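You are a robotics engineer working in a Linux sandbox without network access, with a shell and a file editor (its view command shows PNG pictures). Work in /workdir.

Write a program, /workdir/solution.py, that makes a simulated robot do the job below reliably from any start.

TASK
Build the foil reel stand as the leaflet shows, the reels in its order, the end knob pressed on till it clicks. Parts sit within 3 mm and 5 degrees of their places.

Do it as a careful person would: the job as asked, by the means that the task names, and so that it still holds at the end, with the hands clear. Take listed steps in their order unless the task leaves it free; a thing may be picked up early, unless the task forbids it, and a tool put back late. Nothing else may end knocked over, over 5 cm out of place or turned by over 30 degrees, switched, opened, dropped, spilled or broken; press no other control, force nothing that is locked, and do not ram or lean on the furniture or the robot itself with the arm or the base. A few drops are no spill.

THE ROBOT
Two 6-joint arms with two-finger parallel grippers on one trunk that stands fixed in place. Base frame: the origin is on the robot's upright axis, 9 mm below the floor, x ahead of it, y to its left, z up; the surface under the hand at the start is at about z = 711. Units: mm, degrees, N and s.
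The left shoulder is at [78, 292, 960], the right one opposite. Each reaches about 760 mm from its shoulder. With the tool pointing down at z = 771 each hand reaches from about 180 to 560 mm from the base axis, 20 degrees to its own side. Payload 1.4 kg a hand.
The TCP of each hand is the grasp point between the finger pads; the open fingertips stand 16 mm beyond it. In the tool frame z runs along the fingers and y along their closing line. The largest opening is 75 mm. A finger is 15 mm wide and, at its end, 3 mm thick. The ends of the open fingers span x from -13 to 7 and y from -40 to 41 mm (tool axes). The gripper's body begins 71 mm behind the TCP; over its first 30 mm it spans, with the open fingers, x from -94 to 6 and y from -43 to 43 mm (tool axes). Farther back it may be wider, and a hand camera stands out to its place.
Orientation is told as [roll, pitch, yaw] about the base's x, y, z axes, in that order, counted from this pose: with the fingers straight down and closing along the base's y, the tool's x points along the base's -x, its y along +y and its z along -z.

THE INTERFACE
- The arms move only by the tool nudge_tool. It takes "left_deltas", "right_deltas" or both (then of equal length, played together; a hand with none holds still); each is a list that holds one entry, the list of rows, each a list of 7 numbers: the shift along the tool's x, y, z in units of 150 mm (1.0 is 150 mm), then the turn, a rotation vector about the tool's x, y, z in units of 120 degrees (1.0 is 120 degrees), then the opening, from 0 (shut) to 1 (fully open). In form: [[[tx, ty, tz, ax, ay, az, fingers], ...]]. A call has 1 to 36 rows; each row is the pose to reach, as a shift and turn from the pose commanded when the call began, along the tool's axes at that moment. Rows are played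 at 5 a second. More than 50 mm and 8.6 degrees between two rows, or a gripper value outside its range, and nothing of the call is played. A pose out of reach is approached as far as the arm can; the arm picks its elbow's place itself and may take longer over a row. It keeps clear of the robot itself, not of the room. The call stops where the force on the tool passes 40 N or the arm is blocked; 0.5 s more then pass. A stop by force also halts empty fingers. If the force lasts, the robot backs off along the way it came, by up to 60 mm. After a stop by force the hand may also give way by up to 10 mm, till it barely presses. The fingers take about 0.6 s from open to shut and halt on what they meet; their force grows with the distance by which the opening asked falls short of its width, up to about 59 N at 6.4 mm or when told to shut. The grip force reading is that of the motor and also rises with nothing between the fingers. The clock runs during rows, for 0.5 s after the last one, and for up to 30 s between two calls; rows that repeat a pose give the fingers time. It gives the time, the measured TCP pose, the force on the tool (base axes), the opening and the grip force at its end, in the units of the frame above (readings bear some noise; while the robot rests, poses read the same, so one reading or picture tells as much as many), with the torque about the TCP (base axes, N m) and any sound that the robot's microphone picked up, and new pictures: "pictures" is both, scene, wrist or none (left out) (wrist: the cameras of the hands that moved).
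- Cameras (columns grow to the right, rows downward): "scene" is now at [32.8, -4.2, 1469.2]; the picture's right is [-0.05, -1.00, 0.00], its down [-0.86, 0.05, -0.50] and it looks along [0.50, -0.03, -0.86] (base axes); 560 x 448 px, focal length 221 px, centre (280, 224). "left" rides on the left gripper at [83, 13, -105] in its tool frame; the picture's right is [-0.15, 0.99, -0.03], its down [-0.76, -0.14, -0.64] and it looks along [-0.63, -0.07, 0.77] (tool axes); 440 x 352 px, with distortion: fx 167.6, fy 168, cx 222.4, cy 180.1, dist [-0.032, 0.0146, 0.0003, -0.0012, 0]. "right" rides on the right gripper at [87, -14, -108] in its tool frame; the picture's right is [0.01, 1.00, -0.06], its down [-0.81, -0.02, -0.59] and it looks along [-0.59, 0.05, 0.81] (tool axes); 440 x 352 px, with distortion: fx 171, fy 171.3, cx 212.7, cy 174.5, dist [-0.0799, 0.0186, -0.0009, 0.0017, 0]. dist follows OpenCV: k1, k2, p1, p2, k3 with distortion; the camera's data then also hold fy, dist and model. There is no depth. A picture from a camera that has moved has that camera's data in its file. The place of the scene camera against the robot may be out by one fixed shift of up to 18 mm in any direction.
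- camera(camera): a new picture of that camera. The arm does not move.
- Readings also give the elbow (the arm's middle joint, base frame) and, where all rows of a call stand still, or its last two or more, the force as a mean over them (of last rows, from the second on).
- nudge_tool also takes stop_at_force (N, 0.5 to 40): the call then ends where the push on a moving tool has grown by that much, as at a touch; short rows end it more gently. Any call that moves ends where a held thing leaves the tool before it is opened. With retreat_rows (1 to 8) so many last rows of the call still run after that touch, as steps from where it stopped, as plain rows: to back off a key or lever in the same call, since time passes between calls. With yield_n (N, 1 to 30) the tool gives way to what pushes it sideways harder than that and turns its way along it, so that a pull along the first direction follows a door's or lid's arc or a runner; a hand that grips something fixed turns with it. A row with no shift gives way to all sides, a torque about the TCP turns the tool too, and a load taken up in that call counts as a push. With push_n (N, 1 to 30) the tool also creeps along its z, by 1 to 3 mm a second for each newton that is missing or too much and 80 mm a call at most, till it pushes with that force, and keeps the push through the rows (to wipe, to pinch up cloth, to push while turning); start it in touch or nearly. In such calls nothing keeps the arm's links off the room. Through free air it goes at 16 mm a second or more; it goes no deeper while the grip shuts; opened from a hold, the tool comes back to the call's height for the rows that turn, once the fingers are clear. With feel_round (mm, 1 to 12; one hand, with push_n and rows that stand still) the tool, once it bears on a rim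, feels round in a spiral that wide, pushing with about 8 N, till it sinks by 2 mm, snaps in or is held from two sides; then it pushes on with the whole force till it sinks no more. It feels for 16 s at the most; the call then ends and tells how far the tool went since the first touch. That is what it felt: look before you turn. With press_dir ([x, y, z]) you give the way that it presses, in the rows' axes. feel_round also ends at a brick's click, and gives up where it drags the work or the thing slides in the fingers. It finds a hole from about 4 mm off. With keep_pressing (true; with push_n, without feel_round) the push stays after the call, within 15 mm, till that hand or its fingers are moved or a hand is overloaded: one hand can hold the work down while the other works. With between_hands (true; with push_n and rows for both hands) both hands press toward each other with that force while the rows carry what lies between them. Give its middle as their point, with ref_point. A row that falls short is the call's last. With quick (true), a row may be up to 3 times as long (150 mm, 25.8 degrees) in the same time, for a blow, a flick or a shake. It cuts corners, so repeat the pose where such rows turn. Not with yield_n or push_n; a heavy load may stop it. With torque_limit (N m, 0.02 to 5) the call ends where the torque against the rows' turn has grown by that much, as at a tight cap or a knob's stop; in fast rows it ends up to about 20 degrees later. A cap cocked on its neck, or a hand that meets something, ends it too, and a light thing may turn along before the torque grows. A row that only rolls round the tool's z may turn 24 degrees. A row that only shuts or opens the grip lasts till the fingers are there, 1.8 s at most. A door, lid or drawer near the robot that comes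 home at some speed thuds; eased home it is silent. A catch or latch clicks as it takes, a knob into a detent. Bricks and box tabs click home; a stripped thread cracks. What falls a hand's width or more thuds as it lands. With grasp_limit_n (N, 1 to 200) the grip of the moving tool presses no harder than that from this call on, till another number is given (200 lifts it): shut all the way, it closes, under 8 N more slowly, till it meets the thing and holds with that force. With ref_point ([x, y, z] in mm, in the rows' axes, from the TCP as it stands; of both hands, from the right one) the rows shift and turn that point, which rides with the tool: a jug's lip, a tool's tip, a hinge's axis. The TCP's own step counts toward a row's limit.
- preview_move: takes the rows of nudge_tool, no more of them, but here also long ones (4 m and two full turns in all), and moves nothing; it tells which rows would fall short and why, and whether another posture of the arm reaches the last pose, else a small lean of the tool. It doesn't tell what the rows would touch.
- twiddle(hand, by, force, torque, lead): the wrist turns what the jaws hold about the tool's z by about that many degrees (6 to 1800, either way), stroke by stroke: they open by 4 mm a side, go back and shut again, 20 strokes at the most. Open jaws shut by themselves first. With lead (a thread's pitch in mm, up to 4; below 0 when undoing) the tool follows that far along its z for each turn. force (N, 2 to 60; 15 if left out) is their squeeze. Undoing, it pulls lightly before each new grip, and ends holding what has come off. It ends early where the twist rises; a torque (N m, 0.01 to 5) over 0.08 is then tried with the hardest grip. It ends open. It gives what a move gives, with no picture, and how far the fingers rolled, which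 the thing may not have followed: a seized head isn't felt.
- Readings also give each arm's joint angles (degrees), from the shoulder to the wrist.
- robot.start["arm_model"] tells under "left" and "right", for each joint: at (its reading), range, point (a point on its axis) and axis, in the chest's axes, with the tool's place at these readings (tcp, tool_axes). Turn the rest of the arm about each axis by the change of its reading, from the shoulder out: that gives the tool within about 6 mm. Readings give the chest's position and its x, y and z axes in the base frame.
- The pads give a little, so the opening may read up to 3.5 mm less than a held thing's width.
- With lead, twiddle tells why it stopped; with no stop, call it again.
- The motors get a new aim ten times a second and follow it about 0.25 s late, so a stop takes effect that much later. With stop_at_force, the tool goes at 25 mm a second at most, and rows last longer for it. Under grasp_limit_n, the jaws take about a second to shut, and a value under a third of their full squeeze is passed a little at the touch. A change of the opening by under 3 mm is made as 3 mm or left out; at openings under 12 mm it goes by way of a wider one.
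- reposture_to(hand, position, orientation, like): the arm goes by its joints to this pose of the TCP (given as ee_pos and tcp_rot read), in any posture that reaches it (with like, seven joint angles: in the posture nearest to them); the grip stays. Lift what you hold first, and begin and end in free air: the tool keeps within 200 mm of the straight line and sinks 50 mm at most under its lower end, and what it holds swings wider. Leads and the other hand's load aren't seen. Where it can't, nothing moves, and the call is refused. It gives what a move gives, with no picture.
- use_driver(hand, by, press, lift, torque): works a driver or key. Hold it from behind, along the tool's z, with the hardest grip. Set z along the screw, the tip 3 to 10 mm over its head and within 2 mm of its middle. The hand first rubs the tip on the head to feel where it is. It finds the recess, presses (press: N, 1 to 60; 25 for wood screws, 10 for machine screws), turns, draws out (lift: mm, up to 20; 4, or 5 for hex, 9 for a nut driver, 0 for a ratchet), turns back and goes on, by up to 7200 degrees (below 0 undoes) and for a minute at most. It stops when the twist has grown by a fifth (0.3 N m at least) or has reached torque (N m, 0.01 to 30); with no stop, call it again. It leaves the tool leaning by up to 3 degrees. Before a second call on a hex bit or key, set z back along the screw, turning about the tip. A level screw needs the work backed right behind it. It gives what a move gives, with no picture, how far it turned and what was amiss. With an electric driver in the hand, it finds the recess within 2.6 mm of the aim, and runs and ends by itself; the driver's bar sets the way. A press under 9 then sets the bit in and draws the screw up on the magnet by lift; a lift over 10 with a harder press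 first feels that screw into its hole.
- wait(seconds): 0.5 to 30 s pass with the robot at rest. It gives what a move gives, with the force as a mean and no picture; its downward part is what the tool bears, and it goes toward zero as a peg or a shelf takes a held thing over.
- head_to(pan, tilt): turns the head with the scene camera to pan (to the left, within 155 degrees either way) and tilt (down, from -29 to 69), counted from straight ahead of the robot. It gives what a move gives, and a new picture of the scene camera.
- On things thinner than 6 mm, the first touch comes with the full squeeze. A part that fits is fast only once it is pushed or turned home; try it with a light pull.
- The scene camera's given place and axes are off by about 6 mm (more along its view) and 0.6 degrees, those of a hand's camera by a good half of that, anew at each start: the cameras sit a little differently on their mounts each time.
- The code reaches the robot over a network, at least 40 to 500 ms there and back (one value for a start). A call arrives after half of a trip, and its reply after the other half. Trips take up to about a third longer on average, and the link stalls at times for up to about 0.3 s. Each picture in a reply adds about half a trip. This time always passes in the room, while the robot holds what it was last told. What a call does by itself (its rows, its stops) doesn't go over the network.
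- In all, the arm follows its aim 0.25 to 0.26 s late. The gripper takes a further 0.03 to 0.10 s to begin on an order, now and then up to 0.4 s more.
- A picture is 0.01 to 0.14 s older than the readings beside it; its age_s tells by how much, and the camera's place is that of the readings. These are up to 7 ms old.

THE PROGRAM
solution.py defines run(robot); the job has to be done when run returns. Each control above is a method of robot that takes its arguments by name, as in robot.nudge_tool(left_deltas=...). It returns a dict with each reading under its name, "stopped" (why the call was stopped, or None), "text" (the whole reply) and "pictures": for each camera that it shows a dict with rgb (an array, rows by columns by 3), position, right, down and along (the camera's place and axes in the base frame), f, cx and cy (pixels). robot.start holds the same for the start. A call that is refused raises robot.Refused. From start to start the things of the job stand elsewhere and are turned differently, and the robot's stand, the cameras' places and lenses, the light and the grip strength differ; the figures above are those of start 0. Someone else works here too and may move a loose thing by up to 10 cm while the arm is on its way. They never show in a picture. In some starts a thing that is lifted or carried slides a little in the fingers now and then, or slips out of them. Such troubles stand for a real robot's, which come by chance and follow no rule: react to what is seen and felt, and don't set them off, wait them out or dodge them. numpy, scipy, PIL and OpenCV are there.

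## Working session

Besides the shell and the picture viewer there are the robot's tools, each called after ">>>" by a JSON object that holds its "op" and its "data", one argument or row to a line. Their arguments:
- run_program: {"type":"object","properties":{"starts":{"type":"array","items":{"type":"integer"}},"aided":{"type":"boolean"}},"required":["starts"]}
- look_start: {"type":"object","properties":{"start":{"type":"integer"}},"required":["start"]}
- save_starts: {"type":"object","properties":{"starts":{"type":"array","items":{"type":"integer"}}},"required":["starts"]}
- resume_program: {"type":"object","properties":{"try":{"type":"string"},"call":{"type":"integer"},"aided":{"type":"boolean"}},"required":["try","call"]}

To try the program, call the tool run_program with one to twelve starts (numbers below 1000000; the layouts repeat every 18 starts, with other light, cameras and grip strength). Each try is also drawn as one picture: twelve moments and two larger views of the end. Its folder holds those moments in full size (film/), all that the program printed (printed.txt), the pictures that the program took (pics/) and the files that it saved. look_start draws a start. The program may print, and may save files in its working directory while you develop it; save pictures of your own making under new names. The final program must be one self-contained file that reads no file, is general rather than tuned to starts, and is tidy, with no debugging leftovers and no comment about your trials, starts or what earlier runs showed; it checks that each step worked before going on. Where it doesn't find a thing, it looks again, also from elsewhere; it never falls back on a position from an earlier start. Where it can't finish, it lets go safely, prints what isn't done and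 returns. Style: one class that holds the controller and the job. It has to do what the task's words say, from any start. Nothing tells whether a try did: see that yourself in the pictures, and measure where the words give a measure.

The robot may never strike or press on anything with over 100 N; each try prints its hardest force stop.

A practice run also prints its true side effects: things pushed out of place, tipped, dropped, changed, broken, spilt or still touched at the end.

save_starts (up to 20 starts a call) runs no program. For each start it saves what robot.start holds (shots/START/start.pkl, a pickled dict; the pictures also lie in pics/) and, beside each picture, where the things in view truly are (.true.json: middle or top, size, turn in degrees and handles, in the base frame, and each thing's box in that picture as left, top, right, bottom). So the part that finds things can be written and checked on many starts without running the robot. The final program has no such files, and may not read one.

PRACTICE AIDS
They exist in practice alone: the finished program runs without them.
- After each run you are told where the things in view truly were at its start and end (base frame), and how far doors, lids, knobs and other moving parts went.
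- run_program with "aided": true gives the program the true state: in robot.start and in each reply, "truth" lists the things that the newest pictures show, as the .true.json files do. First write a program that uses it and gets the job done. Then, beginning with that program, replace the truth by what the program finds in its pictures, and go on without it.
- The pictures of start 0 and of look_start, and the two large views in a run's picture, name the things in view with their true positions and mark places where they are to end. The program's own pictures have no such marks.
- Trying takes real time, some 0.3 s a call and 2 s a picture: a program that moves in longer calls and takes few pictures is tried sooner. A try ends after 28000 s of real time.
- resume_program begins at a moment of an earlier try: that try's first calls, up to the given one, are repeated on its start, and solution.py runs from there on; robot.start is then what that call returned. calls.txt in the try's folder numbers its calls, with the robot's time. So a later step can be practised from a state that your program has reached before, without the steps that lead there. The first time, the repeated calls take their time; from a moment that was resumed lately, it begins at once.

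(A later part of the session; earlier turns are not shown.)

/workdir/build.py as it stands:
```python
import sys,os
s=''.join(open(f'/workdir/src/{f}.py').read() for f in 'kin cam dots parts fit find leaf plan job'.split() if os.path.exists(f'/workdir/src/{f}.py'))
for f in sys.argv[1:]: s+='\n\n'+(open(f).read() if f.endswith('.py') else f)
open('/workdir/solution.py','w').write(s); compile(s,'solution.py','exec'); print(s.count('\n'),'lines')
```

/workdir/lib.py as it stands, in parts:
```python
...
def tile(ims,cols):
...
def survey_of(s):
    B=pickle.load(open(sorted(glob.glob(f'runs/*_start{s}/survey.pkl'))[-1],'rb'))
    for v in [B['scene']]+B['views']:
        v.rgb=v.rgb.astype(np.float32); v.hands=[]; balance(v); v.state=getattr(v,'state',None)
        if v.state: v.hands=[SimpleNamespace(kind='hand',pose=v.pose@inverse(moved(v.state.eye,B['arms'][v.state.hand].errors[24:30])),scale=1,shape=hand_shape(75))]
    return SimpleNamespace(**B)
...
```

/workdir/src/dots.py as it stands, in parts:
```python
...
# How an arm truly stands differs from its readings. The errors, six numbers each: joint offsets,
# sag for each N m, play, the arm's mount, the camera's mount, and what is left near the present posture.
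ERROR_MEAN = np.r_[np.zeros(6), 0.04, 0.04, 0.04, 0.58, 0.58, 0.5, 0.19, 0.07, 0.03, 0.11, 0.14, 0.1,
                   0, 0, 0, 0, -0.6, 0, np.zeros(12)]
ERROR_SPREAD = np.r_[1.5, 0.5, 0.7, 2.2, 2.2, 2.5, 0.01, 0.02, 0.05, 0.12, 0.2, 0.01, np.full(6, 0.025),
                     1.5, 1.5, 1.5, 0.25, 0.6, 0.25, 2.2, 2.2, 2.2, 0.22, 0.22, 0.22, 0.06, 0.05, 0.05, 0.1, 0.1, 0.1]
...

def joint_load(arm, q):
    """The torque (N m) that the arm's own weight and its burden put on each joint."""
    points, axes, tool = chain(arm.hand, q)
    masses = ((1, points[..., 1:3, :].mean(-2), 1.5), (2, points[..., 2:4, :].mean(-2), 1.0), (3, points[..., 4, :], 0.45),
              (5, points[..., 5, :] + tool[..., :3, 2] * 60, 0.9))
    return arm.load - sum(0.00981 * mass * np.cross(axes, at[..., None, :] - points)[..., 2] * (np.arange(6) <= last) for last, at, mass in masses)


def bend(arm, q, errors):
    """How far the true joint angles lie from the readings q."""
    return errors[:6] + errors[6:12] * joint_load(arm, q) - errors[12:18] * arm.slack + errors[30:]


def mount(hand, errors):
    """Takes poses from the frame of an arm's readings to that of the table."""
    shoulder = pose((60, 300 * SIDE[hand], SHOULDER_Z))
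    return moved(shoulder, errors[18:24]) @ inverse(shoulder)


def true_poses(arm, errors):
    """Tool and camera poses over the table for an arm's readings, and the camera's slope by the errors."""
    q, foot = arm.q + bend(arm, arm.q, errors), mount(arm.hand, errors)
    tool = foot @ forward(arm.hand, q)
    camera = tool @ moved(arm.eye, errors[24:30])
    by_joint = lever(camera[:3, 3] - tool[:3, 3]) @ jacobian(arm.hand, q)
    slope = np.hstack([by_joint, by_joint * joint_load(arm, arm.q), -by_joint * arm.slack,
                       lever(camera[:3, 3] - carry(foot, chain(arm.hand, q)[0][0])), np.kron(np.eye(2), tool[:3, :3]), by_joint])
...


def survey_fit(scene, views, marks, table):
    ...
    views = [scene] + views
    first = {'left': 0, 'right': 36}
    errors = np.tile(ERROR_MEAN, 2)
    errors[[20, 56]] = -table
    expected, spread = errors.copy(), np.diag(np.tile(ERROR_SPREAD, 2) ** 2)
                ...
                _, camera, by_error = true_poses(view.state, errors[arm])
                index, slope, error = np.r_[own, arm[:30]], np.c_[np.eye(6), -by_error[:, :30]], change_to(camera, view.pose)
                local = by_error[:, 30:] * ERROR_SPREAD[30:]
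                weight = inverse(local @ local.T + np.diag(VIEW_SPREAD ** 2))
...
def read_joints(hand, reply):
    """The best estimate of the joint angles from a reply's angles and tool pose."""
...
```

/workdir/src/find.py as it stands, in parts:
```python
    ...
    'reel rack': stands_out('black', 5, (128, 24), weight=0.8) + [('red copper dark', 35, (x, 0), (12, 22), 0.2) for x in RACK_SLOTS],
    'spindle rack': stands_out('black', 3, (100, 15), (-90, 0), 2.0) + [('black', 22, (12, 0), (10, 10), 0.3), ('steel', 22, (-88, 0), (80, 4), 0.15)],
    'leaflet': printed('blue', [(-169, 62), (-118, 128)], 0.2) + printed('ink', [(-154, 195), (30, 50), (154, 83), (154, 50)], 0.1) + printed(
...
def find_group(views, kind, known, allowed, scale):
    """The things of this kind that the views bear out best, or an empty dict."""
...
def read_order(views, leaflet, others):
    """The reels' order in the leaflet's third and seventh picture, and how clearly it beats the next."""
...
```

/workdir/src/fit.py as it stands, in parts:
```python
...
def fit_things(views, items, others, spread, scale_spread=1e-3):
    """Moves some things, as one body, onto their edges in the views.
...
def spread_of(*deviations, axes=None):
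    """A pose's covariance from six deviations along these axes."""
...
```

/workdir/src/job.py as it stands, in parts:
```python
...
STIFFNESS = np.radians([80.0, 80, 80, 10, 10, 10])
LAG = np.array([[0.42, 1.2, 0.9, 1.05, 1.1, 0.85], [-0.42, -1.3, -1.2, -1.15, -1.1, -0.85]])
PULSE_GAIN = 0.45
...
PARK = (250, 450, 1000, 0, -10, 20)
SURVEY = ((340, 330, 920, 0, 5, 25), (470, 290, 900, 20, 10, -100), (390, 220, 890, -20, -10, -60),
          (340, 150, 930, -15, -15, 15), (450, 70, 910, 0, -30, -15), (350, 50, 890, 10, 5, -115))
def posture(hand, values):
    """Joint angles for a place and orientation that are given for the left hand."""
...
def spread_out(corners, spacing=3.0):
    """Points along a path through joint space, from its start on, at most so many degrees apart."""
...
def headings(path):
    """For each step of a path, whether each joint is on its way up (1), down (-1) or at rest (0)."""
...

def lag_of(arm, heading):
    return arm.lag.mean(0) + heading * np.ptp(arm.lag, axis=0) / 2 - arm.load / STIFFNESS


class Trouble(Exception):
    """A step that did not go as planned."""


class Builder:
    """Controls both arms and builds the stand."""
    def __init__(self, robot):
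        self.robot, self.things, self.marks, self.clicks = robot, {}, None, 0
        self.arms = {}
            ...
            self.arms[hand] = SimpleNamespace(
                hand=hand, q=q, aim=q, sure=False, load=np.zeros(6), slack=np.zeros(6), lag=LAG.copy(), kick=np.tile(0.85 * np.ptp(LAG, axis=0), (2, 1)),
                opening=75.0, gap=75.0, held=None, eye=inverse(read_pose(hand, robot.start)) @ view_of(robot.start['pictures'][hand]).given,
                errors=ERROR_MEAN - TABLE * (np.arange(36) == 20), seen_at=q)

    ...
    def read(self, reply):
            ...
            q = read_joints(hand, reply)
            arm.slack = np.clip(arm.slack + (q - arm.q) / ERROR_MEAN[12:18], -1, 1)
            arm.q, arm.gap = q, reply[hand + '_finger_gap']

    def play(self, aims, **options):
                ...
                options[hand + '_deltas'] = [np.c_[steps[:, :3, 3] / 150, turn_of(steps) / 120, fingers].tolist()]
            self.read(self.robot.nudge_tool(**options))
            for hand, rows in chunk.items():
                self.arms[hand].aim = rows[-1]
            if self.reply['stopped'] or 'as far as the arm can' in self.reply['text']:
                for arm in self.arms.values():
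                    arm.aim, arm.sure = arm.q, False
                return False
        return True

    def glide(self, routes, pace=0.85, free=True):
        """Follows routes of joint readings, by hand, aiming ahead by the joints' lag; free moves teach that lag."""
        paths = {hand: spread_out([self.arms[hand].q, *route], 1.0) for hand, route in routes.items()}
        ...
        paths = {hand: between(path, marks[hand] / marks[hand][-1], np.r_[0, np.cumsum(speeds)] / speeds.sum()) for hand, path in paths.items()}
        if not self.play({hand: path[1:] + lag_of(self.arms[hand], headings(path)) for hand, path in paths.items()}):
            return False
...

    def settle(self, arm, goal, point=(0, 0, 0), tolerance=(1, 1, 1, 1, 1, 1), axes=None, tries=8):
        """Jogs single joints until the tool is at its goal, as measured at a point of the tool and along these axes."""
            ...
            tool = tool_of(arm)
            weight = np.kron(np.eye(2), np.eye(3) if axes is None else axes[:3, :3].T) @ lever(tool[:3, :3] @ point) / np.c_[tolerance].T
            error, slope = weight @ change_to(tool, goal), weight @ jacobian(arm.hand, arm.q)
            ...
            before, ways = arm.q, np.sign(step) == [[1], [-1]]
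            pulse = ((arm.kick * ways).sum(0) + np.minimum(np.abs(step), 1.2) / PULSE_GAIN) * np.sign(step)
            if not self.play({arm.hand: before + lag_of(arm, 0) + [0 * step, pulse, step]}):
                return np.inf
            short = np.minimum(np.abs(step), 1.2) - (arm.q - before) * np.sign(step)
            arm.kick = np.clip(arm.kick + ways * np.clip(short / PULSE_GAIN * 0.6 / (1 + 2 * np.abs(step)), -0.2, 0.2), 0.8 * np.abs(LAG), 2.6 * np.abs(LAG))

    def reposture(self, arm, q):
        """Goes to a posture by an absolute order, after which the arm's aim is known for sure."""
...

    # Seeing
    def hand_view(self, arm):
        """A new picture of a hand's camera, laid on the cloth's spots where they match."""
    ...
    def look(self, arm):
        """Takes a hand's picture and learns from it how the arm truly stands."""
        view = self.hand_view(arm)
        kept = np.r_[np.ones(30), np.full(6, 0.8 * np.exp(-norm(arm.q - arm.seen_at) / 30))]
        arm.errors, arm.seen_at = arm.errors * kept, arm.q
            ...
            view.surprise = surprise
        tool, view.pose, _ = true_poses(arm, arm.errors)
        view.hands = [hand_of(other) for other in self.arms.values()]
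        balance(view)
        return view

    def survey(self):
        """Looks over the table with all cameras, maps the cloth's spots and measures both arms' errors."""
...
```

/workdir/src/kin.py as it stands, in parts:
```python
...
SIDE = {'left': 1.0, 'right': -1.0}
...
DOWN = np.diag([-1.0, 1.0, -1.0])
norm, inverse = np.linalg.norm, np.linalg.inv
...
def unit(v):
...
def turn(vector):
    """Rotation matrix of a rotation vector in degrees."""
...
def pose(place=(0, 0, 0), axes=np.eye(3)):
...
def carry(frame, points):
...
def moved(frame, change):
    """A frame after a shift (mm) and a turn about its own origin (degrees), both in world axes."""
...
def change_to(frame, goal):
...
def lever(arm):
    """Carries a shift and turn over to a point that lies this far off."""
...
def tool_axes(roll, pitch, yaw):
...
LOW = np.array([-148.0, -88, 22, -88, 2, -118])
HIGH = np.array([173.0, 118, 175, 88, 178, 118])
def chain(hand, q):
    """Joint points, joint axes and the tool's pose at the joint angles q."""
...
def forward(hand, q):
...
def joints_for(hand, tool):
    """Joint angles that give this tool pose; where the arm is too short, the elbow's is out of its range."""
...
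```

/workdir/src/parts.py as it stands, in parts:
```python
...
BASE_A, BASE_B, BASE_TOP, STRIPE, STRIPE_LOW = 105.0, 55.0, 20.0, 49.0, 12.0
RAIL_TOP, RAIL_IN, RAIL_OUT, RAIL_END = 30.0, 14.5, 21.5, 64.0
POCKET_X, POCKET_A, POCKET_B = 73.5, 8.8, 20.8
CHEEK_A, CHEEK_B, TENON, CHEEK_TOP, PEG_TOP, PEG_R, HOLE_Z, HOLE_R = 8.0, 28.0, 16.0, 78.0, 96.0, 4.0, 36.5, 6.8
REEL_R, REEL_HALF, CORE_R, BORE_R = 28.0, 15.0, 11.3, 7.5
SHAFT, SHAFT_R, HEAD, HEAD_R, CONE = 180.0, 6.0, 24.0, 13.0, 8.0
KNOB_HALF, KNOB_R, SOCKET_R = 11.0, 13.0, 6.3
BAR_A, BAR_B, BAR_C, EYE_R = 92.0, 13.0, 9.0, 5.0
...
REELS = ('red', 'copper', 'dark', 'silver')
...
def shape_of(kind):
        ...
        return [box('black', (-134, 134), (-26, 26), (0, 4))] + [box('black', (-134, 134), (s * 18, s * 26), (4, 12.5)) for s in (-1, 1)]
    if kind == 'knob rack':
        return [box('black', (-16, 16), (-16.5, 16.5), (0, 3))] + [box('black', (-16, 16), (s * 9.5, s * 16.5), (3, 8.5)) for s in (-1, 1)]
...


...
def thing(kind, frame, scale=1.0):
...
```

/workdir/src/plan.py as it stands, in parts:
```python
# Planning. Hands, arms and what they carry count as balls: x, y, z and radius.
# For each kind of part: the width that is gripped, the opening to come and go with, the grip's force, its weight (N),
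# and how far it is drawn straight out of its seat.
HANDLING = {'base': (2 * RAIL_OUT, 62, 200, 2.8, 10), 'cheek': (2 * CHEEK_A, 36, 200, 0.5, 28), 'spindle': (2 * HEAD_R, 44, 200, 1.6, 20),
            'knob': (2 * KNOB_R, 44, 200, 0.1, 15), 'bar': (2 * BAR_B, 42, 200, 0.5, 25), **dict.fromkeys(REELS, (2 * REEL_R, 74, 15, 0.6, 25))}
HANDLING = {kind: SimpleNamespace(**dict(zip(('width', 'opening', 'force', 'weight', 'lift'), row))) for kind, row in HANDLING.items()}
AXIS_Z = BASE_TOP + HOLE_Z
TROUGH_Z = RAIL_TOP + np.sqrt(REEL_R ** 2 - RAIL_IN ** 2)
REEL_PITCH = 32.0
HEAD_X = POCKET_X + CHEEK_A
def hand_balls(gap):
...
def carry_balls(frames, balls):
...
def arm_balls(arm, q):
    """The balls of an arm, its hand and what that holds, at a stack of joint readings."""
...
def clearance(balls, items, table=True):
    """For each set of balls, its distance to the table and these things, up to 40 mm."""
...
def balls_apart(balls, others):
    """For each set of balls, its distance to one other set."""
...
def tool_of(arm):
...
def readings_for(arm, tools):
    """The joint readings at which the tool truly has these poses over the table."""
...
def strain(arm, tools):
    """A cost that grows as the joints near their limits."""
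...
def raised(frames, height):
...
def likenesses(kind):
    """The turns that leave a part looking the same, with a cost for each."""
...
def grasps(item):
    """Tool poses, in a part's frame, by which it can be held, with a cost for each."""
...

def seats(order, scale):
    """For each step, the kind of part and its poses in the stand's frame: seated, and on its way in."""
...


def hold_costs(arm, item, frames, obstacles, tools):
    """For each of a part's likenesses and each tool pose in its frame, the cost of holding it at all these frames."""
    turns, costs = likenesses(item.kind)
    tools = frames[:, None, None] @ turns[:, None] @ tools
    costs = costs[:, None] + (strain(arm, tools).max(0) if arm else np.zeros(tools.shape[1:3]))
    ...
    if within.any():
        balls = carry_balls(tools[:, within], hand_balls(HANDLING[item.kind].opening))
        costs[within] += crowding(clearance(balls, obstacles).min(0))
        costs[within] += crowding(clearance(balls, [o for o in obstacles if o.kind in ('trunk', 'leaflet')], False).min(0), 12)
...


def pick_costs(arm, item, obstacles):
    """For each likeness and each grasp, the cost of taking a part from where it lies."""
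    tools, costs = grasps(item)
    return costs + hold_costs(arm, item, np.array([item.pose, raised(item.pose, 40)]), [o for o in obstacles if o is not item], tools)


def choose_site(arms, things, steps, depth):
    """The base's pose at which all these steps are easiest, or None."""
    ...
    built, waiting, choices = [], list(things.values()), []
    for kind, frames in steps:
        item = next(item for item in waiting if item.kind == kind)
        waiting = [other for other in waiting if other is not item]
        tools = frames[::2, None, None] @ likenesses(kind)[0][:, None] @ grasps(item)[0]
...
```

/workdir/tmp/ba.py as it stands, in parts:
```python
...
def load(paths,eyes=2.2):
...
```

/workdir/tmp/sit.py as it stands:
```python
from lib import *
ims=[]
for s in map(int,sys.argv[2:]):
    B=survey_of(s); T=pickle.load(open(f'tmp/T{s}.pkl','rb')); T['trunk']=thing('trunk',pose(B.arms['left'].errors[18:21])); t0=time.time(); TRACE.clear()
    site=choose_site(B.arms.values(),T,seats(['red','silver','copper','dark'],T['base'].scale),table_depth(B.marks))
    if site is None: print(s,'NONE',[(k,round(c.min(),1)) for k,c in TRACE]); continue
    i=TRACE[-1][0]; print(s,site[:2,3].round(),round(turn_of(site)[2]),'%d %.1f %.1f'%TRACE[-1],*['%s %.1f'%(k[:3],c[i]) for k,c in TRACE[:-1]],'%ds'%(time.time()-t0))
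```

View /workdir/tmp/a.png

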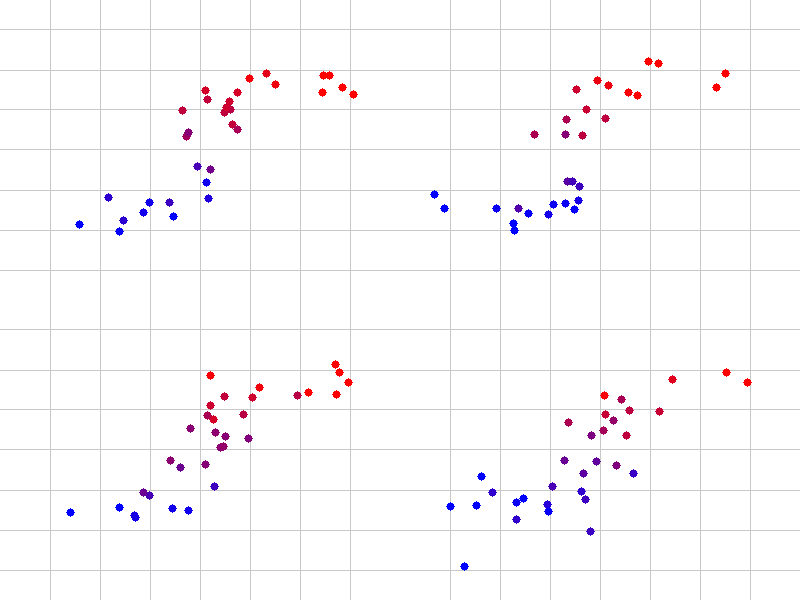

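```bash
cd /workdir && python3 - <<'E'
def sub(p,*pairs):
    s=open(p).read()
    for a,b in pairs:
        assert a in s,(p,a); s=s.replace(a,b)
    open(p,'w').write(s)
open('/workdir/ed.py','w').write('''def sub(p,*pairs):
    p=p if '/' in p else f'/workdir/src/{p}.py'
    s=open(p).read()
    for a,b in pairs:
        assert a in s,(p,a); s=s.replace(a,b)
    open(p,'w').write(s)
def swap(p,start,end,new):
    p=p if '/' in p else f'/workdir/src/{p}.py'
    s=open(p).read(); i=s.index(start); j=s.index(end,i+1) if end else len(s)
    open(p,'w').write(s[:i]+new+s[j:])
''')
sub('src/dots.py',
("# sag for each N m, play, the arm's mount,","# sag for each N m, the arm's mount,"),
('''0.58, 0.58, 0.5, 0.19, 0.07, 0.03, 0.11, 0.14, 0.1,
                   0, 0, 0, 0, -0.6, 0, np.zeros(12)]''','0.5, 0.65, 0.5, 0, 0, 0, 0, -0.6, 0, np.zeros(12)]'),
("0.12, 0.2, 0.01, np.full(6, 0.025),","0.12, 0.2, 0.01,"),
('''def joint_load(arm, q):
    """The torque (N m) that the arm's own weight and its burden put on each joint."""
    points, axes, tool = chain(arm.hand, q)''','''def joint_load(hand, q):
    """The torque (N m) that an arm's own weight puts on each joint."""
    points, axes, tool = chain(hand, q)'''),
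("return arm.load - sum(","return -sum("),
("joint_load(arm, q) - errors[12:18] * arm.slack + errors[30:]","joint_load(arm.hand, q) + errors[24:]"),
("errors[18:24]","errors[12:18]"),("errors[24:30]","errors[18:24]"),
("joint_load(arm, arm.q), -by_joint * arm.slack,","joint_load(arm.hand, arm.q),"),
("'right': 36","'right': 30"),("[20, 56]","[14, 44]"),("72","60"),("np.arange(36)","np.arange(30)"),
("arm[:30]","arm[:24]"),("by_error[:, :30]","by_error[:, :24]"),("by_error[:, 30:] * ERROR_SPREAD[30:]","by_error[:, 24:] * ERROR_SPREAD[24:]"),("k + 36","k + 30"))
sub('src/job.py',
("LAG = np.array([[0.42, 1.2, 0.9, 1.05, 1.1, 0.85], [-0.42, -1.3, -1.2, -1.15, -1.1, -0.85]])",
 "LAG = np.array([[0.65, 1.3, 0.95, 1.2, 1.2, 0.95], [-0.65, -1.4, -1.25, -1.25, -1.2, -0.95]])\nGIVE = np.array([0.05, 0.05, 0.03, 0.075, 0.085, 0.075])\nPLAY = 0.16"),
("slack=np.zeros(6), lag=LAG.copy(), kick=np.tile(0.85 * np.ptp(LAG, axis=0), (2, 1)),","lag=LAG.copy(), kick=np.full((2, 6), 1.6),"),
("np.arange(36) == 20","np.arange(30) == 14"),("np.ones(30)","np.ones(24)"),("[18:21]","[12:15]"),
('''            arm.slack = np.clip(arm.slack + (q - arm.q) / ERROR_MEAN[12:18], -1, 1)
            arm.q, arm.gap = q, reply[hand + '_finger_gap']''','''            drive = arm.aim - q
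            q[0] = q[0] - PLAY * np.sign(drive[0]) if abs(drive[0]) > 0.15 else np.clip(arm.q[0], q[0] - PLAY, q[0] + PLAY)
            arm.q, arm.gap = q - GIVE * drive, reply[hand + '_finger_gap']'''),
('''            self.read(self.robot.nudge_tool(**options))
            for hand, rows in chunk.items():
                self.arms[hand].aim = rows[-1]
            if self.reply['stopped'] or 'as far as the arm can' in self.reply['text']:
                for arm in self.arms.values():
                    arm.aim, arm.sure = arm.q, False
                return False
''','''                self.arms[hand].aim = rows[-1]
            reply = self.robot.nudge_tool(**options)
            stopped = reply['stopped'] or 'as far as the arm can' in reply['text']
            for hand in SIDE if stopped else ():
                self.arms[hand].aim, self.arms[hand].sure = read_joints(hand, reply), False
            self.read(reply)
            if stopped:
                return False
'''),
("((arm.kick * ways).sum(0)","((arm.kick * np.abs(arm.lag) * ways).sum(0)"),
('''            short = np.minimum(np.abs(step), 1.2) - (arm.q - before) * np.sign(step)
            arm.kick = np.clip(arm.kick + ways * np.clip(short / PULSE_GAIN * 0.6 / (1 + 2 * np.abs(step)), -0.2, 0.2), 0.8 * np.abs(LAG), 2.6 * np.abs(LAG))''',
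'''            made = (arm.q - before) * np.sign(step)
            short = np.where(made < 0.035, 0.15, (np.minimum(np.abs(step), 1.2) - made) / (1 + 2 * np.abs(step)))
            arm.kick = np.clip(arm.kick + ways * np.clip(short, -0.15, 0.15), 0.9, 2.6)'''),
(" / np.c_[tolerance].T"," / np.array(tolerance)[:, None]"))
E
cat > tmp/dev0.py <<'E'
import pickle
def run(robot):
    np.set_printoptions(precision=2,suppress=True,linewidth=170)
    b=Builder(robot); b.survey(); rng=np.random.default_rng(0); plog=[]
    op=b.play
    def play(aims,**o):
        plog.append(0); return op(aims,**o)
    b.play=play
    arm=b.arms['left']; g=pose((400,60,130),tool_axes(0,-10,-10))
    b.glide({'right':[posture('right',PARK)],'left':[readings_for(arm,g)]})
    for k in range(12):
        goal=moved(g,np.r_[rng.normal(0,2,3),0,0,0]); n=len(plog)
        if k%4==0: b.glide({'left':[readings_for(arm,raised(goal,40))]}); b.glide({'left':[readings_for(arm,goal)]},.2); print('glide',change_to(tool_of(arm),goal)); e=0
        else: e=b.settle(arm,goal,(0,0,70),(.3,.3,.6,.6,.6,.6),tries=15)
        v=b.look(arm)
        print(k,len(plog)-n,round(e,1),lever(tool_of(arm)[:3,3]-Z*70-v.pose[:3,3])@v.surprise)
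    print(arm.kick)
E
python3 build.py tmp/dev0.py
```

```text
1215 lines
```

>>> {"op": "run_program", "data": {
  "starts": [17]
}}

```text
start 17: the program crashed; ended at 33 s after 22 calls; force stops 0; side effects: none; picture: runs/013_start17/film.png
truly, at the start (base frame, mm): reel stand base middle [499.0, -58.0, 707.0], turned -80.0 degrees; stand cheek middle [466.0, 203.0, 750.0], turned -90.0 degrees; stand cheek middle [468.0, 136.0, 750.0], turned -92.0 degrees; copper foil reel middle [312.0, 118.0, 726.0], turned -114.0 degrees; silver foil reel middle [311.0, 242.0, 726.0], turned 85.0 degrees; red foil reel middle [312.0, 56.0, 726.0], turned -114.0 degrees; dark foil reel middle [311.0, 180.0, 726.0], turned -118.0 degrees; steel spindle middle [285.0, -280.0, 713.0], turned -1.0 degrees; top bar middle [417.0, -330.0, 701.0], turned -16.0 degrees; blue end knob middle [283.0, -77.0, 709.0], turned -90.0 degrees; leaflet middle [692.0, -127.0, 834.0], turned -92.0 degrees
truly, at the end (base frame, mm): reel stand base middle [499.0, -58.0, 707.0], turned -80.0 degrees; stand cheek middle [466.0, 203.0, 750.0], turned -90.0 degrees; stand cheek middle [468.0, 136.0, 750.0], turned -92.0 degrees; copper foil reel middle [312.0, 118.0, 726.0], turned -114.0 degrees; silver foil reel middle [311.0, 242.0, 726.0], turned 85.0 degrees; red foil reel middle [312.0, 56.0, 726.0], turned -114.0 degrees; dark foil reel middle [311.0, 180.0, 726.0], turned -118.0 degrees; steel spindle middle [285.0, -280.0, 713.0], turned -1.0 degrees; top bar middle [417.0, -330.0, 701.0], turned -16.0 degrees; blue end knob middle [283.0, -77.0, 709.0], turned -90.0 degrees; leaflet middle [692.0, -127.0, 834.0], turned -92.0 degrees
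Traceback (most recent call last):
  File "solution.py", line 1202, in run
    b=Builder(robot); b.survey(); rng=np.random.default_rng(0); plog=[]
                      ~~~~~~~~^^
  File "solution.py", line 1186, in survey
    self.marks, found = survey_fit(scene, views, self.marks, TABLE)
                        ~~~~~~~~~~^^^^^^^^^^^^^^^^^^^^^^^^^^^^^^^^^
  File "solution.py", line 354, in survey_fit
    view.pose = moved(view.pose, step[60 + 6 * k:78 + 6 * k])
                ~~~~~^^^^^^^^^^^^^^^^^^^^^^^^^^^^^^^^^^^^^^^^
  File "solution.py", line 56, in moved
    return pose(frame[..., :3, 3] + change[..., :3], turn(change[..., 3:]) @ frame[..., :3, :3])
                                                     ~~~~^^^^^^^^^^^^^^^^^
  File "solution.py", line 29, in turn
    angle, cross = norm(vector, axis=-1)[..., None, None], skew(unit(vector))
                                                           ~~~~^^^^^^^^^^^^^^
  File "solution.py", line 23, in skew
    return result - np.swapaxes(result, -1, -2)
           ~~~~~~~^~~~~~~~~~~~~~~~~~~~~~~~~~~~~
ValueError: operands could not be broadcast together with shapes (15,3) (3,15)
```

```bash
cd /workdir && sed -i 's/:78 + 6 \* k/:66 + 6 * k/' src/dots.py && python3 build.py tmp/dev0.py
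```

```text
1215 lines
```

>>> {"op": "run_program", "data": {
  "starts": [17]
}}

```text
start 17: the program ran to its end; ended at 129 s after 105 calls; force stops 0; side effects: none; picture: runs/014_start17/film.png
truly, at the start (base frame, mm): reel stand base middle [499.0, -58.0, 707.0], turned -80.0 degrees; stand cheek middle [466.0, 203.0, 750.0], turned -90.0 degrees; stand cheek middle [468.0, 136.0, 750.0], turned -92.0 degrees; copper foil reel middle [312.0, 118.0, 726.0], turned -114.0 degrees; silver foil reel middle [311.0, 242.0, 726.0], turned 85.0 degrees; red foil reel middle [312.0, 56.0, 726.0], turned -114.0 degrees; dark foil reel middle [311.0, 180.0, 726.0], turned -118.0 degrees; steel spindle middle [285.0, -280.0, 713.0], turned -1.0 degrees; top bar middle [417.0, -330.0, 701.0], turned -16.0 degrees; blue end knob middle [283.0, -77.0, 709.0], turned -90.0 degrees; leaflet middle [692.0, -127.0, 834.0], turned -92.0 degrees
truly, at the end (base frame, mm): reel stand base middle [499.0, -58.0, 707.0], turned -80.0 degrees; stand cheek middle [466.0, 203.0, 750.0], turned -90.0 degrees; stand cheek middle [468.0, 136.0, 750.0], turned -92.0 degrees; copper foil reel middle [312.0, 118.0, 726.0], turned -114.0 degrees; silver foil reel middle [311.0, 242.0, 726.0], turned 85.0 degrees; red foil reel middle [312.0, 56.0, 726.0], turned -114.0 degrees; dark foil reel middle [311.0, 180.0, 726.0], turned -118.0 degrees; steel spindle middle [285.0, -280.0, 713.0], turned -1.0 degrees; top bar middle [417.0, -330.0, 701.0], turned -16.0 degrees; blue end knob middle [283.0, -77.0, 709.0], turned -90.0 degrees; leaflet middle [692.0, -127.0, 834.0], turned -92.0 degrees
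glide [-0.13 -0.6  -0.76  0.07  0.11 -0.13]
0 2 0 [-0.26 -0.24  0.09 -0.17 -0.04 -0.02]
1 5 1.2 [-0.83  0.71  0.03  0.09  0.13  0.02]
2 5 0.9 [ 0.49  1.1   0.22  0.02 -0.02  0.11]
3 5 1.2 [ 0.37  0.74 -0.11 -0.01  0.04  0.16]
glide [ 0.13  0.57 -0.94  0.01  0.06  0.01]
4 2 0 [ 0.77  0.05 -0.08 -0.1  -0.1   0.05]
5 13 1.2 [-0.54  0.65  0.11  0.09  0.1  -0.03]
6 3 1.1 [-1.87 -2.08 -0.    0.01  0.03 -0.31]
7 15 2.1 [ 0.47  0.66  0.04  0.01 -0.03  0.14]
glide [-0.3   0.71  0.1  -0.03  0.2   0.31]
8 2 0 [ 0.13 -0.63 -0.11 -0.03 -0.09 -0.02]
9 3 1.1 [-0.86  0.06 -0.01  0.02  0.14 -0.01]
10 13 1.2 [-0.06  0.22  0.16  0.02 -0.01  0.  ]
11 2 1.2 [-0.18 -0.11  0.09 -0.04  0.05  0.  ]
[[1.51 1.59 1.6  1.11 1.3  1.05]
 [1.75 1.77 1.66 1.3  1.38 1.14]]
```

```bash
cd /workdir && python3 - <<'E'
from ed import *
swap('job','def lag_of','class Trouble','''def aims_for(arm, q, heading):
    """The aims that hold the joints at q against their friction and the arm's burden; the first joint is kept out of its play."""
    points, axes, tool = chain(arm.hand, q)
    torque = (axes * np.cross(carry(tool, arm.burden_at)[..., None, :] - points, arm.burden)).sum(-1) / 1000
    heading = np.where(heading == 0, np.eye(6)[0] * np.copysign(0.6, arm.aim - arm.q), heading)
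    return q + arm.lag.mean(0) + heading * np.ptp(arm.lag, axis=0) / 2 - torque / STIFFNESS * (1 + GIVE)


def straight(arm, tools):
    """Joint readings along straight lines from where the tool is through these poses."""
    route, start = [], tool_of(arm)
    for goal in tools:
        change = change_to(start, goal)
        route += list(readings_for(arm, moved(start, np.outer(np.linspace(0, 1, int(norm(change) / 8) + 2)[1:], change))))
        start = goal
    return route


''')
sub('job',("load=np.zeros(6), ","burden=np.zeros(3), burden_at=np.zeros(3),\n                "),
("path[1:] + lag_of(self.arms[hand], headings(path))","aims_for(self.arms[hand], path[1:], headings(path))"),
('''            pulse = ((arm.kick * np.abs(arm.lag) * ways).sum(0) + np.minimum(np.abs(step), 1.2) / PULSE_GAIN) * np.sign(step)
            if not self.play({arm.hand: before + lag_of(arm, 0) + [0 * step, pulse, step]}):''',
'''            pulse, rest = (arm.kick * ways).sum(0), 0.6 * np.eye(6)[0]
            rows = before + [0 * step, np.clip(step, -1.2, 1.2) / PULSE_GAIN, step]
            if not self.play({arm.hand: aims_for(arm, rows, np.sign(step) * [rest, pulse, rest])}):'''),
('''reply[hand + '_finger_gap']
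''','''reply[hand + '_finger_gap']
            if arm.held:
                arm.held.pose = tool_of(arm) @ arm.grip
'''),
('''        tool, view.pose, _ = true_poses(arm, arm.errors)
''','''        tool, view.pose, _ = true_poses(arm, arm.errors)
        if arm.held:
            arm.held.pose = tool @ arm.grip
'''),
('''    # Seeing
''','''    def other(self, arm):
        return self.arms['left' if arm.hand == 'right' else 'right']

    def others(self, *items):
        return [item for item in self.things.values() if not any(item is own for own in items)]

    def room(self, arm, path):
        """How much room the arm has at each of these postures."""
        balls, other = arm_balls(arm, path), self.other(arm)
        return np.minimum(clearance(balls, self.others(arm.held)), balls_apart(balls, arm_balls(other, other.q[None])[0]) - 15)

    def travel(self, arm, goal):
        """Takes an arm to a posture by the simplest route that keeps clear of everything."""
        def lifted(q, height):
            tool = forward(arm.hand, q)
            back = unit((tool[:3, 3] - chain(arm.hand, q)[0][0]) * [1, 1, 0]) * max(0, height - 100) / 2
            return np.clip(joints_for(arm.hand, pose(Z * height - back) @ tool), LOW + 4, HIGH - 4)

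        best, route = -np.inf, None
        for via, up, down in sorted(product((0, 1), LIFTS, LIFTS), key=lambda choice: np.dot(choice, (250, 1, 1))):
            path = spread_out([arm.q, lifted(arm.q, up), *[posture(arm.hand, HOME)] * via, lifted(goal, down), goal], 2.0)
            room, count = self.room(arm, path), np.arange(len(path))
            spare = (room - np.minimum(25, np.minimum(room[0] + 1.5 * count, room[-1] + 1.5 * count[::-1]) - 2)).min()
            if spare > best and room[1:-1].min(initial=40) > min(5, room[0] - 1):
                best, route = spare, path
            if best >= 0:
                break
        if route is None:
            raise Trouble(f'the {arm.hand} arm has no clear way')
        if not self.glide({arm.hand: route[1:]}, 0.6 if arm.held else 0.85, arm.sure and not arm.held):
            raise Trouble(f'the {arm.hand} arm was stopped on its way')

    def slide(self, arm, tools, pace=0.25):
        """Moves the tool along straight lines through these poses."""
        if not self.glide({arm.hand: straight(arm, tools)}, pace, free=False):
            raise Trouble(f'the {arm.hand} arm was stopped')

    def park(self, arm):
        if norm(arm.q - posture(arm.hand, PARK)) > 5:
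            self.travel(arm, posture(arm.hand, PARK))
        if not arm.sure:
            self.reposture(arm, posture(arm.hand, PARK))

    def fingers(self, arm, opening, force=200):
        arm.opening = opening
        self.play({arm.hand: [aims_for(arm, arm.q, np.zeros(6))] * (7 if opening == 0 else 3)}, grasp_limit_n=force)

    # Seeing
'''),
("SURVEY = (","HOME = (330, 200, 980, 0, -10, 0)\nLIFTS = (0, 50, 110, 180)\nSURVEY = ("))
open('src/job.py','a').write('''
    def find_all(self, views):
        for kind in ('leaflet', 'base', 'cheek rack', 'bar', 'reel rack', 'knob', 'spindle rack'):
            found = find_group(views, kind, self.others(), (self.depth > -25) | (kind == 'leaflet'), self.scale)
            if not found:
                raise Trouble(f'the {kind} was not found')
            self.things.update(found)
            self.scale = found['base'].scale if kind == 'base' else self.scale

    def refit(self, items, views, *deviations, axes=None):
        """Corrects the pose of some things by these views; tells whether they are there."""
        before = [item.pose for item in items]
        fit = fit_things(views, items, self.others(*items), spread_of(*deviations, axes=axes))
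        if fit.share < 0.55 or fit.count < 8:
            for item, frame in zip(items, before):
                item.pose = frame
            return None
        return fit

    def refit_stand(self, views):
        if not self.refit(self.stand, views, 3, 3, 0.3, 0.1, 0.1, 1.5):
            raise Trouble('the stand is not where it was')

    def refit_held(self, arm, views):
        """Corrects how a part sits in the fingers."""
        fit = self.refit([arm.held], views, 1.5, 0.5, 1.0, 0.5, 1.5, 0.5, axes=tool_of(arm))
        arm.grip = inverse(tool_of(arm)) @ arm.held.pose
        return fit

    def observe(self, arms, target, sight):
        """Looks at a point, as nearly along a line of sight as one of these arms can."""
        options = [(cost, k, q) for k, arm in enumerate(arms) for cost, q in viewpoints(arm, target, unit(sight))]
        for _, k, q in sorted(options, key=lambda option: option[0]):
            if self.room(arms[k], q[None])[0] > 22:
                self.travel(arms[k], q)
                return [self.look(arms[k])]
        return []

    # Handling
    def choose_hold(self, item, frames, arms):
        """The best arm to take a part and bring it to these frames, its grasp, and the part's likeness at both ends."""
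        turns, options = likenesses(item.kind)[0], []
        for arm in arms:
            picks = pick_costs(arm, item, self.others(item))
            places = hold_costs(arm, item, frames, self.others(item), grasps(item)[0])
            costs = picks.min(0) + places.min(0)
            g = costs.argmin()
            options.append((costs[g], arm, grasps(item)[0][g], turns[picks[:, g].argmin()], turns[places[:, g].argmin()]))
        cost, *hold = min(options, key=lambda option: option[0])
        if not np.isfinite(cost):
            raise Trouble(f'no arm can take the {item.kind} to its place')
        return hold

    def fetch(self, item, frames, arms):
        """Picks a part up so that it can be brought to these frames; gives the arm that holds it."""
        handling = HANDLING[item.kind]
        arm, grasp, first, last = self.choose_hold(item, frames, arms)
        if not self.other(arm).held:
            self.park(self.other(arm))
        arm.opening = handling.opening
        self.travel(arm, readings_for(arm, raised(item.pose @ first @ grasp, handling.hover)))
        if not self.refit([item], [self.look(arm)], 3, 3, 0.4, 0, 0, 2):
            raise Trouble(f'the {item.kind} is not where it was')
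        tool = item.pose @ first @ grasp
        self.slide(arm, [raised(tool, handling.hover - 15), tool])
        self.settle(arm, tool, tolerance=(0.8, 0.8, 0.8, 1, 1, 1), tries=4)
        self.fingers(arm, 0, handling.force)
        if abs(arm.gap + 1 - handling.width * self.scale) > 4:
            raise Trouble(f'the fingers missed the {item.kind}')
        arm.held, arm.grip = item, pinched(inverse(tool_of(arm)) @ item.pose @ first, inverse(grasp)) @ inverse(last)
        arm.burden, arm.burden_at = -Z * handling.weight, carry(arm.grip, item.shape[0].middle * self.scale)
        self.slide(arm, [raised(tool_of(arm), handling.lift)])
        return arm

    def tools_for(self, arm, frames):
        """The tool poses at which the held part has these poses in the stand's frame."""
        return self.stand[0].pose @ frames @ inverse(arm.grip)

    def align(self, arm, frame, point, tolerance, tries=8):
        """Settles the held part at a pose in the stand's frame, as measured at a point of the part."""
        return self.settle(arm, self.tools_for(arm, frame), carry(arm.grip, point * self.scale), tolerance, self.stand[0].pose, tries)

    def offset(self, item, frame):
        """How far a part lies from a pose in the stand's frame."""
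        return change_to(frame, inverse(self.stand[0].pose) @ item.pose)

    def release(self, arm):
        """Opens the fingers and draws the hand straight up."""
        handling = HANDLING[arm.held.kind]
        arm.held, arm.burden = None, np.zeros(3)
        self.fingers(arm, handling.opening)
        self.slide(arm, [raised(tool_of(arm), handling.hover)])

    # The job
    def set_cheek(self, item, frames):
        arm = self.fetch(item, self.stand[0].pose @ frames, self.arms.values())
        self.travel(arm, readings_for(arm, self.tools_for(arm, frames[-1])))
        mouth = raised(frames[0], TENON * self.scale)
        for attempt in range(6):
            views = [self.look(arm)]
            self.refit_held(arm, views)
            self.refit_stand(views)
            self.slide(arm, [self.tools_for(arm, raised(mouth, 3))], 0.15)
            self.align(arm, raised(mouth, 2), -Z * TENON, (0.4, 0.4, 0.7, 0.6, 0.6, 0.6))
            views = [self.look(arm)]
            self.refit_held(arm, views)
            self.refit_stand(views)
            self.align(arm, raised(mouth, 1.5), -Z * TENON, (0.25, 0.25, 0.7, 0.7, 0.7, 0.5))
            self.slide(arm, [self.tools_for(arm, raised(mouth, -8))], 0.1)
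            if self.offset(item, mouth)[2] < -3:
                break
            self.slide(arm, [self.tools_for(arm, raised(mouth, 15))])
        else:
            raise Trouble('a cheek does not go into its pocket')
        self.slide(arm, [self.tools_for(arm, raised(frames[0], -6))], 0.1)
        self.release(arm)
        item.pose = self.stand[0].pose @ frames[0]
        self.stand.append(item)
        self.refit_stand([self.look(arm)])

    def set_reel(self, item, frames):
        arm = self.fetch(item, self.stand[0].pose @ frames, self.arms.values())
        self.travel(arm, readings_for(arm, self.tools_for(arm, frames[-1])))
        views = [self.look(arm)]
        self.refit_held(arm, views)
        self.refit_stand(views)
        entry = raised(frames[1], 2 * REEL_R * self.scale)
        self.slide(arm, [self.tools_for(arm, entry)])
        self.align(arm, entry, -Z * REEL_R, (0.6, 2, 2, 9, 0.7, 0.7))
        self.slide(arm, [self.tools_for(arm, frames[1])])
        self.align(arm, raised(frames[0], 2), 0 * Z, (0.5, 1, 1, 9, 1, 1))
        self.slide(arm, [self.tools_for(arm, raised(frames[0], -2))], 0.1)
        self.release(arm)
        item.pose = self.stand[0].pose @ frames[0]
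        self.stand.append(item)
        self.refit_stand([self.look(arm)])

    def set_base(self, item, frames):
        site = choose_site(self.arms.values(), self.things, self.steps, self.depth)
        if site is None:
            raise Trouble('there is no place at which the arms can build the stand')
        if np.allclose(site, item.pose):
            return
        arm = self.fetch(item, site @ frames, self.arms.values())
        self.travel(arm, readings_for(arm, site @ frames[-1] @ inverse(arm.grip)))
        self.slide(arm, [raised(site, -4) @ inverse(arm.grip)], 0.15)
        self.release(arm)
        item.pose = site
        self.refit_stand([self.look(arm)])

    def prepare(self):
        views = self.survey()
        self.find_all(views)
        self.stand = [self.things['base']]
        leaflet = self.things['leaflet']
        self.steps = seats(read_order(views, leaflet, self.others(leaflet))[0], self.scale)
''')
sub('job',("self.robot, self.things, self.marks, self.clicks = robot, {}, None, 0","self.robot, self.things, self.marks, self.clicks, self.scale = robot, {}, None, 0, 0.98"))
swap('plan','# For each kind of part','AXIS_Z','''# For each kind of part: the width that is gripped, the opening to come and go with, the grip's force, its weight (N),
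# how high above it the hand comes and goes, and how far it is drawn straight out of its seat.
HANDLING = {'base': (2 * RAIL_OUT, 62, 200, 2.8, 55, 25), 'cheek': (2 * CHEEK_A, 36, 200, 0.5, 68, 35),
            'spindle': (2 * HEAD_R, 44, 200, 1.6, 45, 30), 'knob': (2 * KNOB_R, 44, 200, 0.1, 45, 25),
            'bar': (2 * BAR_B, 42, 200, 0.5, 45, 35), **dict.fromkeys(REELS, (2 * REEL_R, 74, 15, 0.6, 70, 30))}
HANDLING = {kind: SimpleNamespace(**dict(zip(('width', 'opening', 'force', 'weight', 'hover', 'lift'), row))) for kind, row in HANDLING.items()}
''')
swap('plan','def seats','def hold_costs','''def pinched(grip, planned):
    """A part's pose in the tool's frame once the pads have squared it as in the planned grip."""
    return moved(pose(), change_to(pose(), grip @ inverse(planned)) * [1, 0, 1, 0, 1, 0]) @ planned


def viewpoints(arm, target, sight):
    """Postures, with their costs, in which the hand's camera has a point in plain view."""
    rows = np.array(list(product((-35, 0, 35), (-65, -50, -30, -10, 10), range(-150, 151, 25), (170, 210, 260))))
    axes = turn(np.outer(rows[:, 2], Z)) @ turn(np.outer(rows[:, 1], Y)) @ turn(np.outer(rows[:, 0], X)) @ DOWN
    lines = axes @ unit(np.array([-0.35, 0, 0.94]))
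    tools = pose(target - rows[:, 3:] * lines - axes @ arm.eye[:3, 3], axes)
    costs = strain(arm, tools) + 12 * (1 - lines @ sight) + rows[:, 3] / 80
    return zip(costs[costs < 12], readings_for(arm, tools[costs < 12]))


def seats(order, scale):
    """For each step, the part's name and its poses in the stand's frame: seated, and two on its way in."""
    steps = [('base', 0, 0, 20 * Z, 40 * Z)] + [(f'cheek {k}', s * POCKET_X, BASE_TOP, 20 * Z, 45 * Z) for k, s in ((1, 1), (2, -1))]
    steps += [(order[k], x, TROUGH_Z, aside * X + 4 * Z, aside * X + 105 * Z) for k, x, aside in ((0, -48.5, 7), (3, 49.3, -7), (2, 17.5, -6), (1, -15.5, 0))]
    steps += [('spindle', HEAD_X, AXIS_Z, 100 * X, (SHAFT + 20) * X), ('knob', -HEAD_X - KNOB_HALF - 1, AXIS_Z, -30 * X, 35 * (Z - X)),
              ('bar', 0, BASE_TOP + CHEEK_TOP + BAR_C, 20 * Z, 40 * Z)]
    return [(name, pose(scale * (np.array([x, 0, z]) + [0 * Z, near, far]))) for name, x, z, near, far in steps]


''')
sub('plan',
("hand_balls(HANDLING[item.kind].opening))\n        costs","np.vstack([hand_balls(handling.opening), hand_balls(handling.width * item.scale + 3)]))\n        costs"),
("    turns, costs = likenesses(item.kind)\n","    (turns, costs), handling = likenesses(item.kind), HANDLING[item.kind]\n"),
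("raised(item.pose, 40)","raised(item.pose, HANDLING[item.kind].hover)"),
('''    for kind, frames in steps:
        item = next(item for item in waiting if item.kind == kind)
''','''    for name, frames in steps:
        item, kind = things[name], things[name].kind
'''))
sub('/workdir/lib.py',("    for v in [B['scene']]","    for a in B['arms'].values(): a.errors=np.delete(a.errors,range(12,18))\n    for v in [B['scene']]"),("[24:30]","[18:24]"))
sub('/workdir/tmp/sit.py',("[18:21]","[12:15]"))
E
cat > tmp/t.py <<'E'
from lib import *
T=pickle.load(open('tmp/T17.pkl','rb')); sc=T['base'].scale; S=dict(seats(REELS,sc))
built=[thing(T[n].kind,f[0],sc) for n,f in S.items()]
for n,rack,B in (('spindle','spindle rack',built[:7]),('knob','knob rack',built[:8])):
  print(n,T[n].pose[2,3],change_to(T[rack].pose,T[n].pose))
  for g in grasps(T[n])[0]:
    for gap in (44,26*sc+3):
        b=hand_balls(gap); c=[clearance(carry_balls(F@g,b)[:,None],O) for F,O in ((T[n].pose,[T[rack]]),(S[n][0],B))]
        print(gap,*[(round(x.min(),1),b[x.argmin()]) for x in c])
E
./py tmp/t.py
```

```text
spindle 20.41583908187927 [-0.03  0.45 20.42  0.   -0.   -0.  ]
44 (np.float64(6.7), array([  3.47, -23.68,  14.5 ,   1.68])) (np.float64(0.5), array([-28.34,  26.47, -21.  ,   4.47]))
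27.760535473097924 (np.float64(4.9), array([ 3.47, 15.56, 14.5 ,  1.68])) (np.float64(0.5), array([-28.34,  18.35, -21.  ,   4.47]))
44 (np.float64(6.7), array([  3.47, -23.68,  14.5 ,   1.68])) (np.float64(2.5), array([-2.51, 23.68, 14.5 ,  1.68]))
27.760535473097924 (np.float64(6.0), array([ 3.47, 15.56, 14.5 ,  1.68])) (np.float64(2.5), array([-2.51, 15.56, 14.5 ,  1.68]))
44 (np.float64(-4.2), array([  88.,    0., -112.,   28.])) (np.float64(1.5), array([-2.51, 23.68, 14.5 ,  1.68]))
27.760535473097924 (np.float64(-4.2), array([  88.,    0., -112.,   28.])) (np.float64(1.5), array([-2.51, 15.56, 14.5 ,  1.68]))
knob 16.144776282107195 [ -0.25   0.22  16.14  -0.    -0.   179.81]
44 (np.float64(6.0), array([-2.51, 23.68, 14.5 ,  1.68])) (np.float64(3.4), array([-28.34, -26.47, -21.  ,   4.47]))
27.760535473097924 (np.float64(-0.4), array([  3.47, -15.56,  14.5 ,   1.68])) (np.float64(3.4), array([-28.34, -18.35, -21.  ,   4.47]))
44 (np.float64(6.0), array([-2.51, 23.68, 14.5 ,  1.68])) (np.float64(5.3), array([ -2.51, -23.68,  14.5 ,   1.68]))
27.760535473097924 (np.float64(0.8), array([  3.47, -15.56,  14.5 ,   1.68])) (np.float64(5.3), array([ -2.51, -15.56,  14.5 ,   1.68]))
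44 (np.float64(-5.1), array([  88.,    0., -112.,   28.])) (np.float64(4.4), array([ -2.51, -23.68,  14.5 ,   1.68]))
27.760535473097924 (np.float64(-5.1), array([  88.,    0., -112.,   28.])) (np.float64(4.4), array([ -2.51, -15.56,  14.5 ,   1.68]))
```

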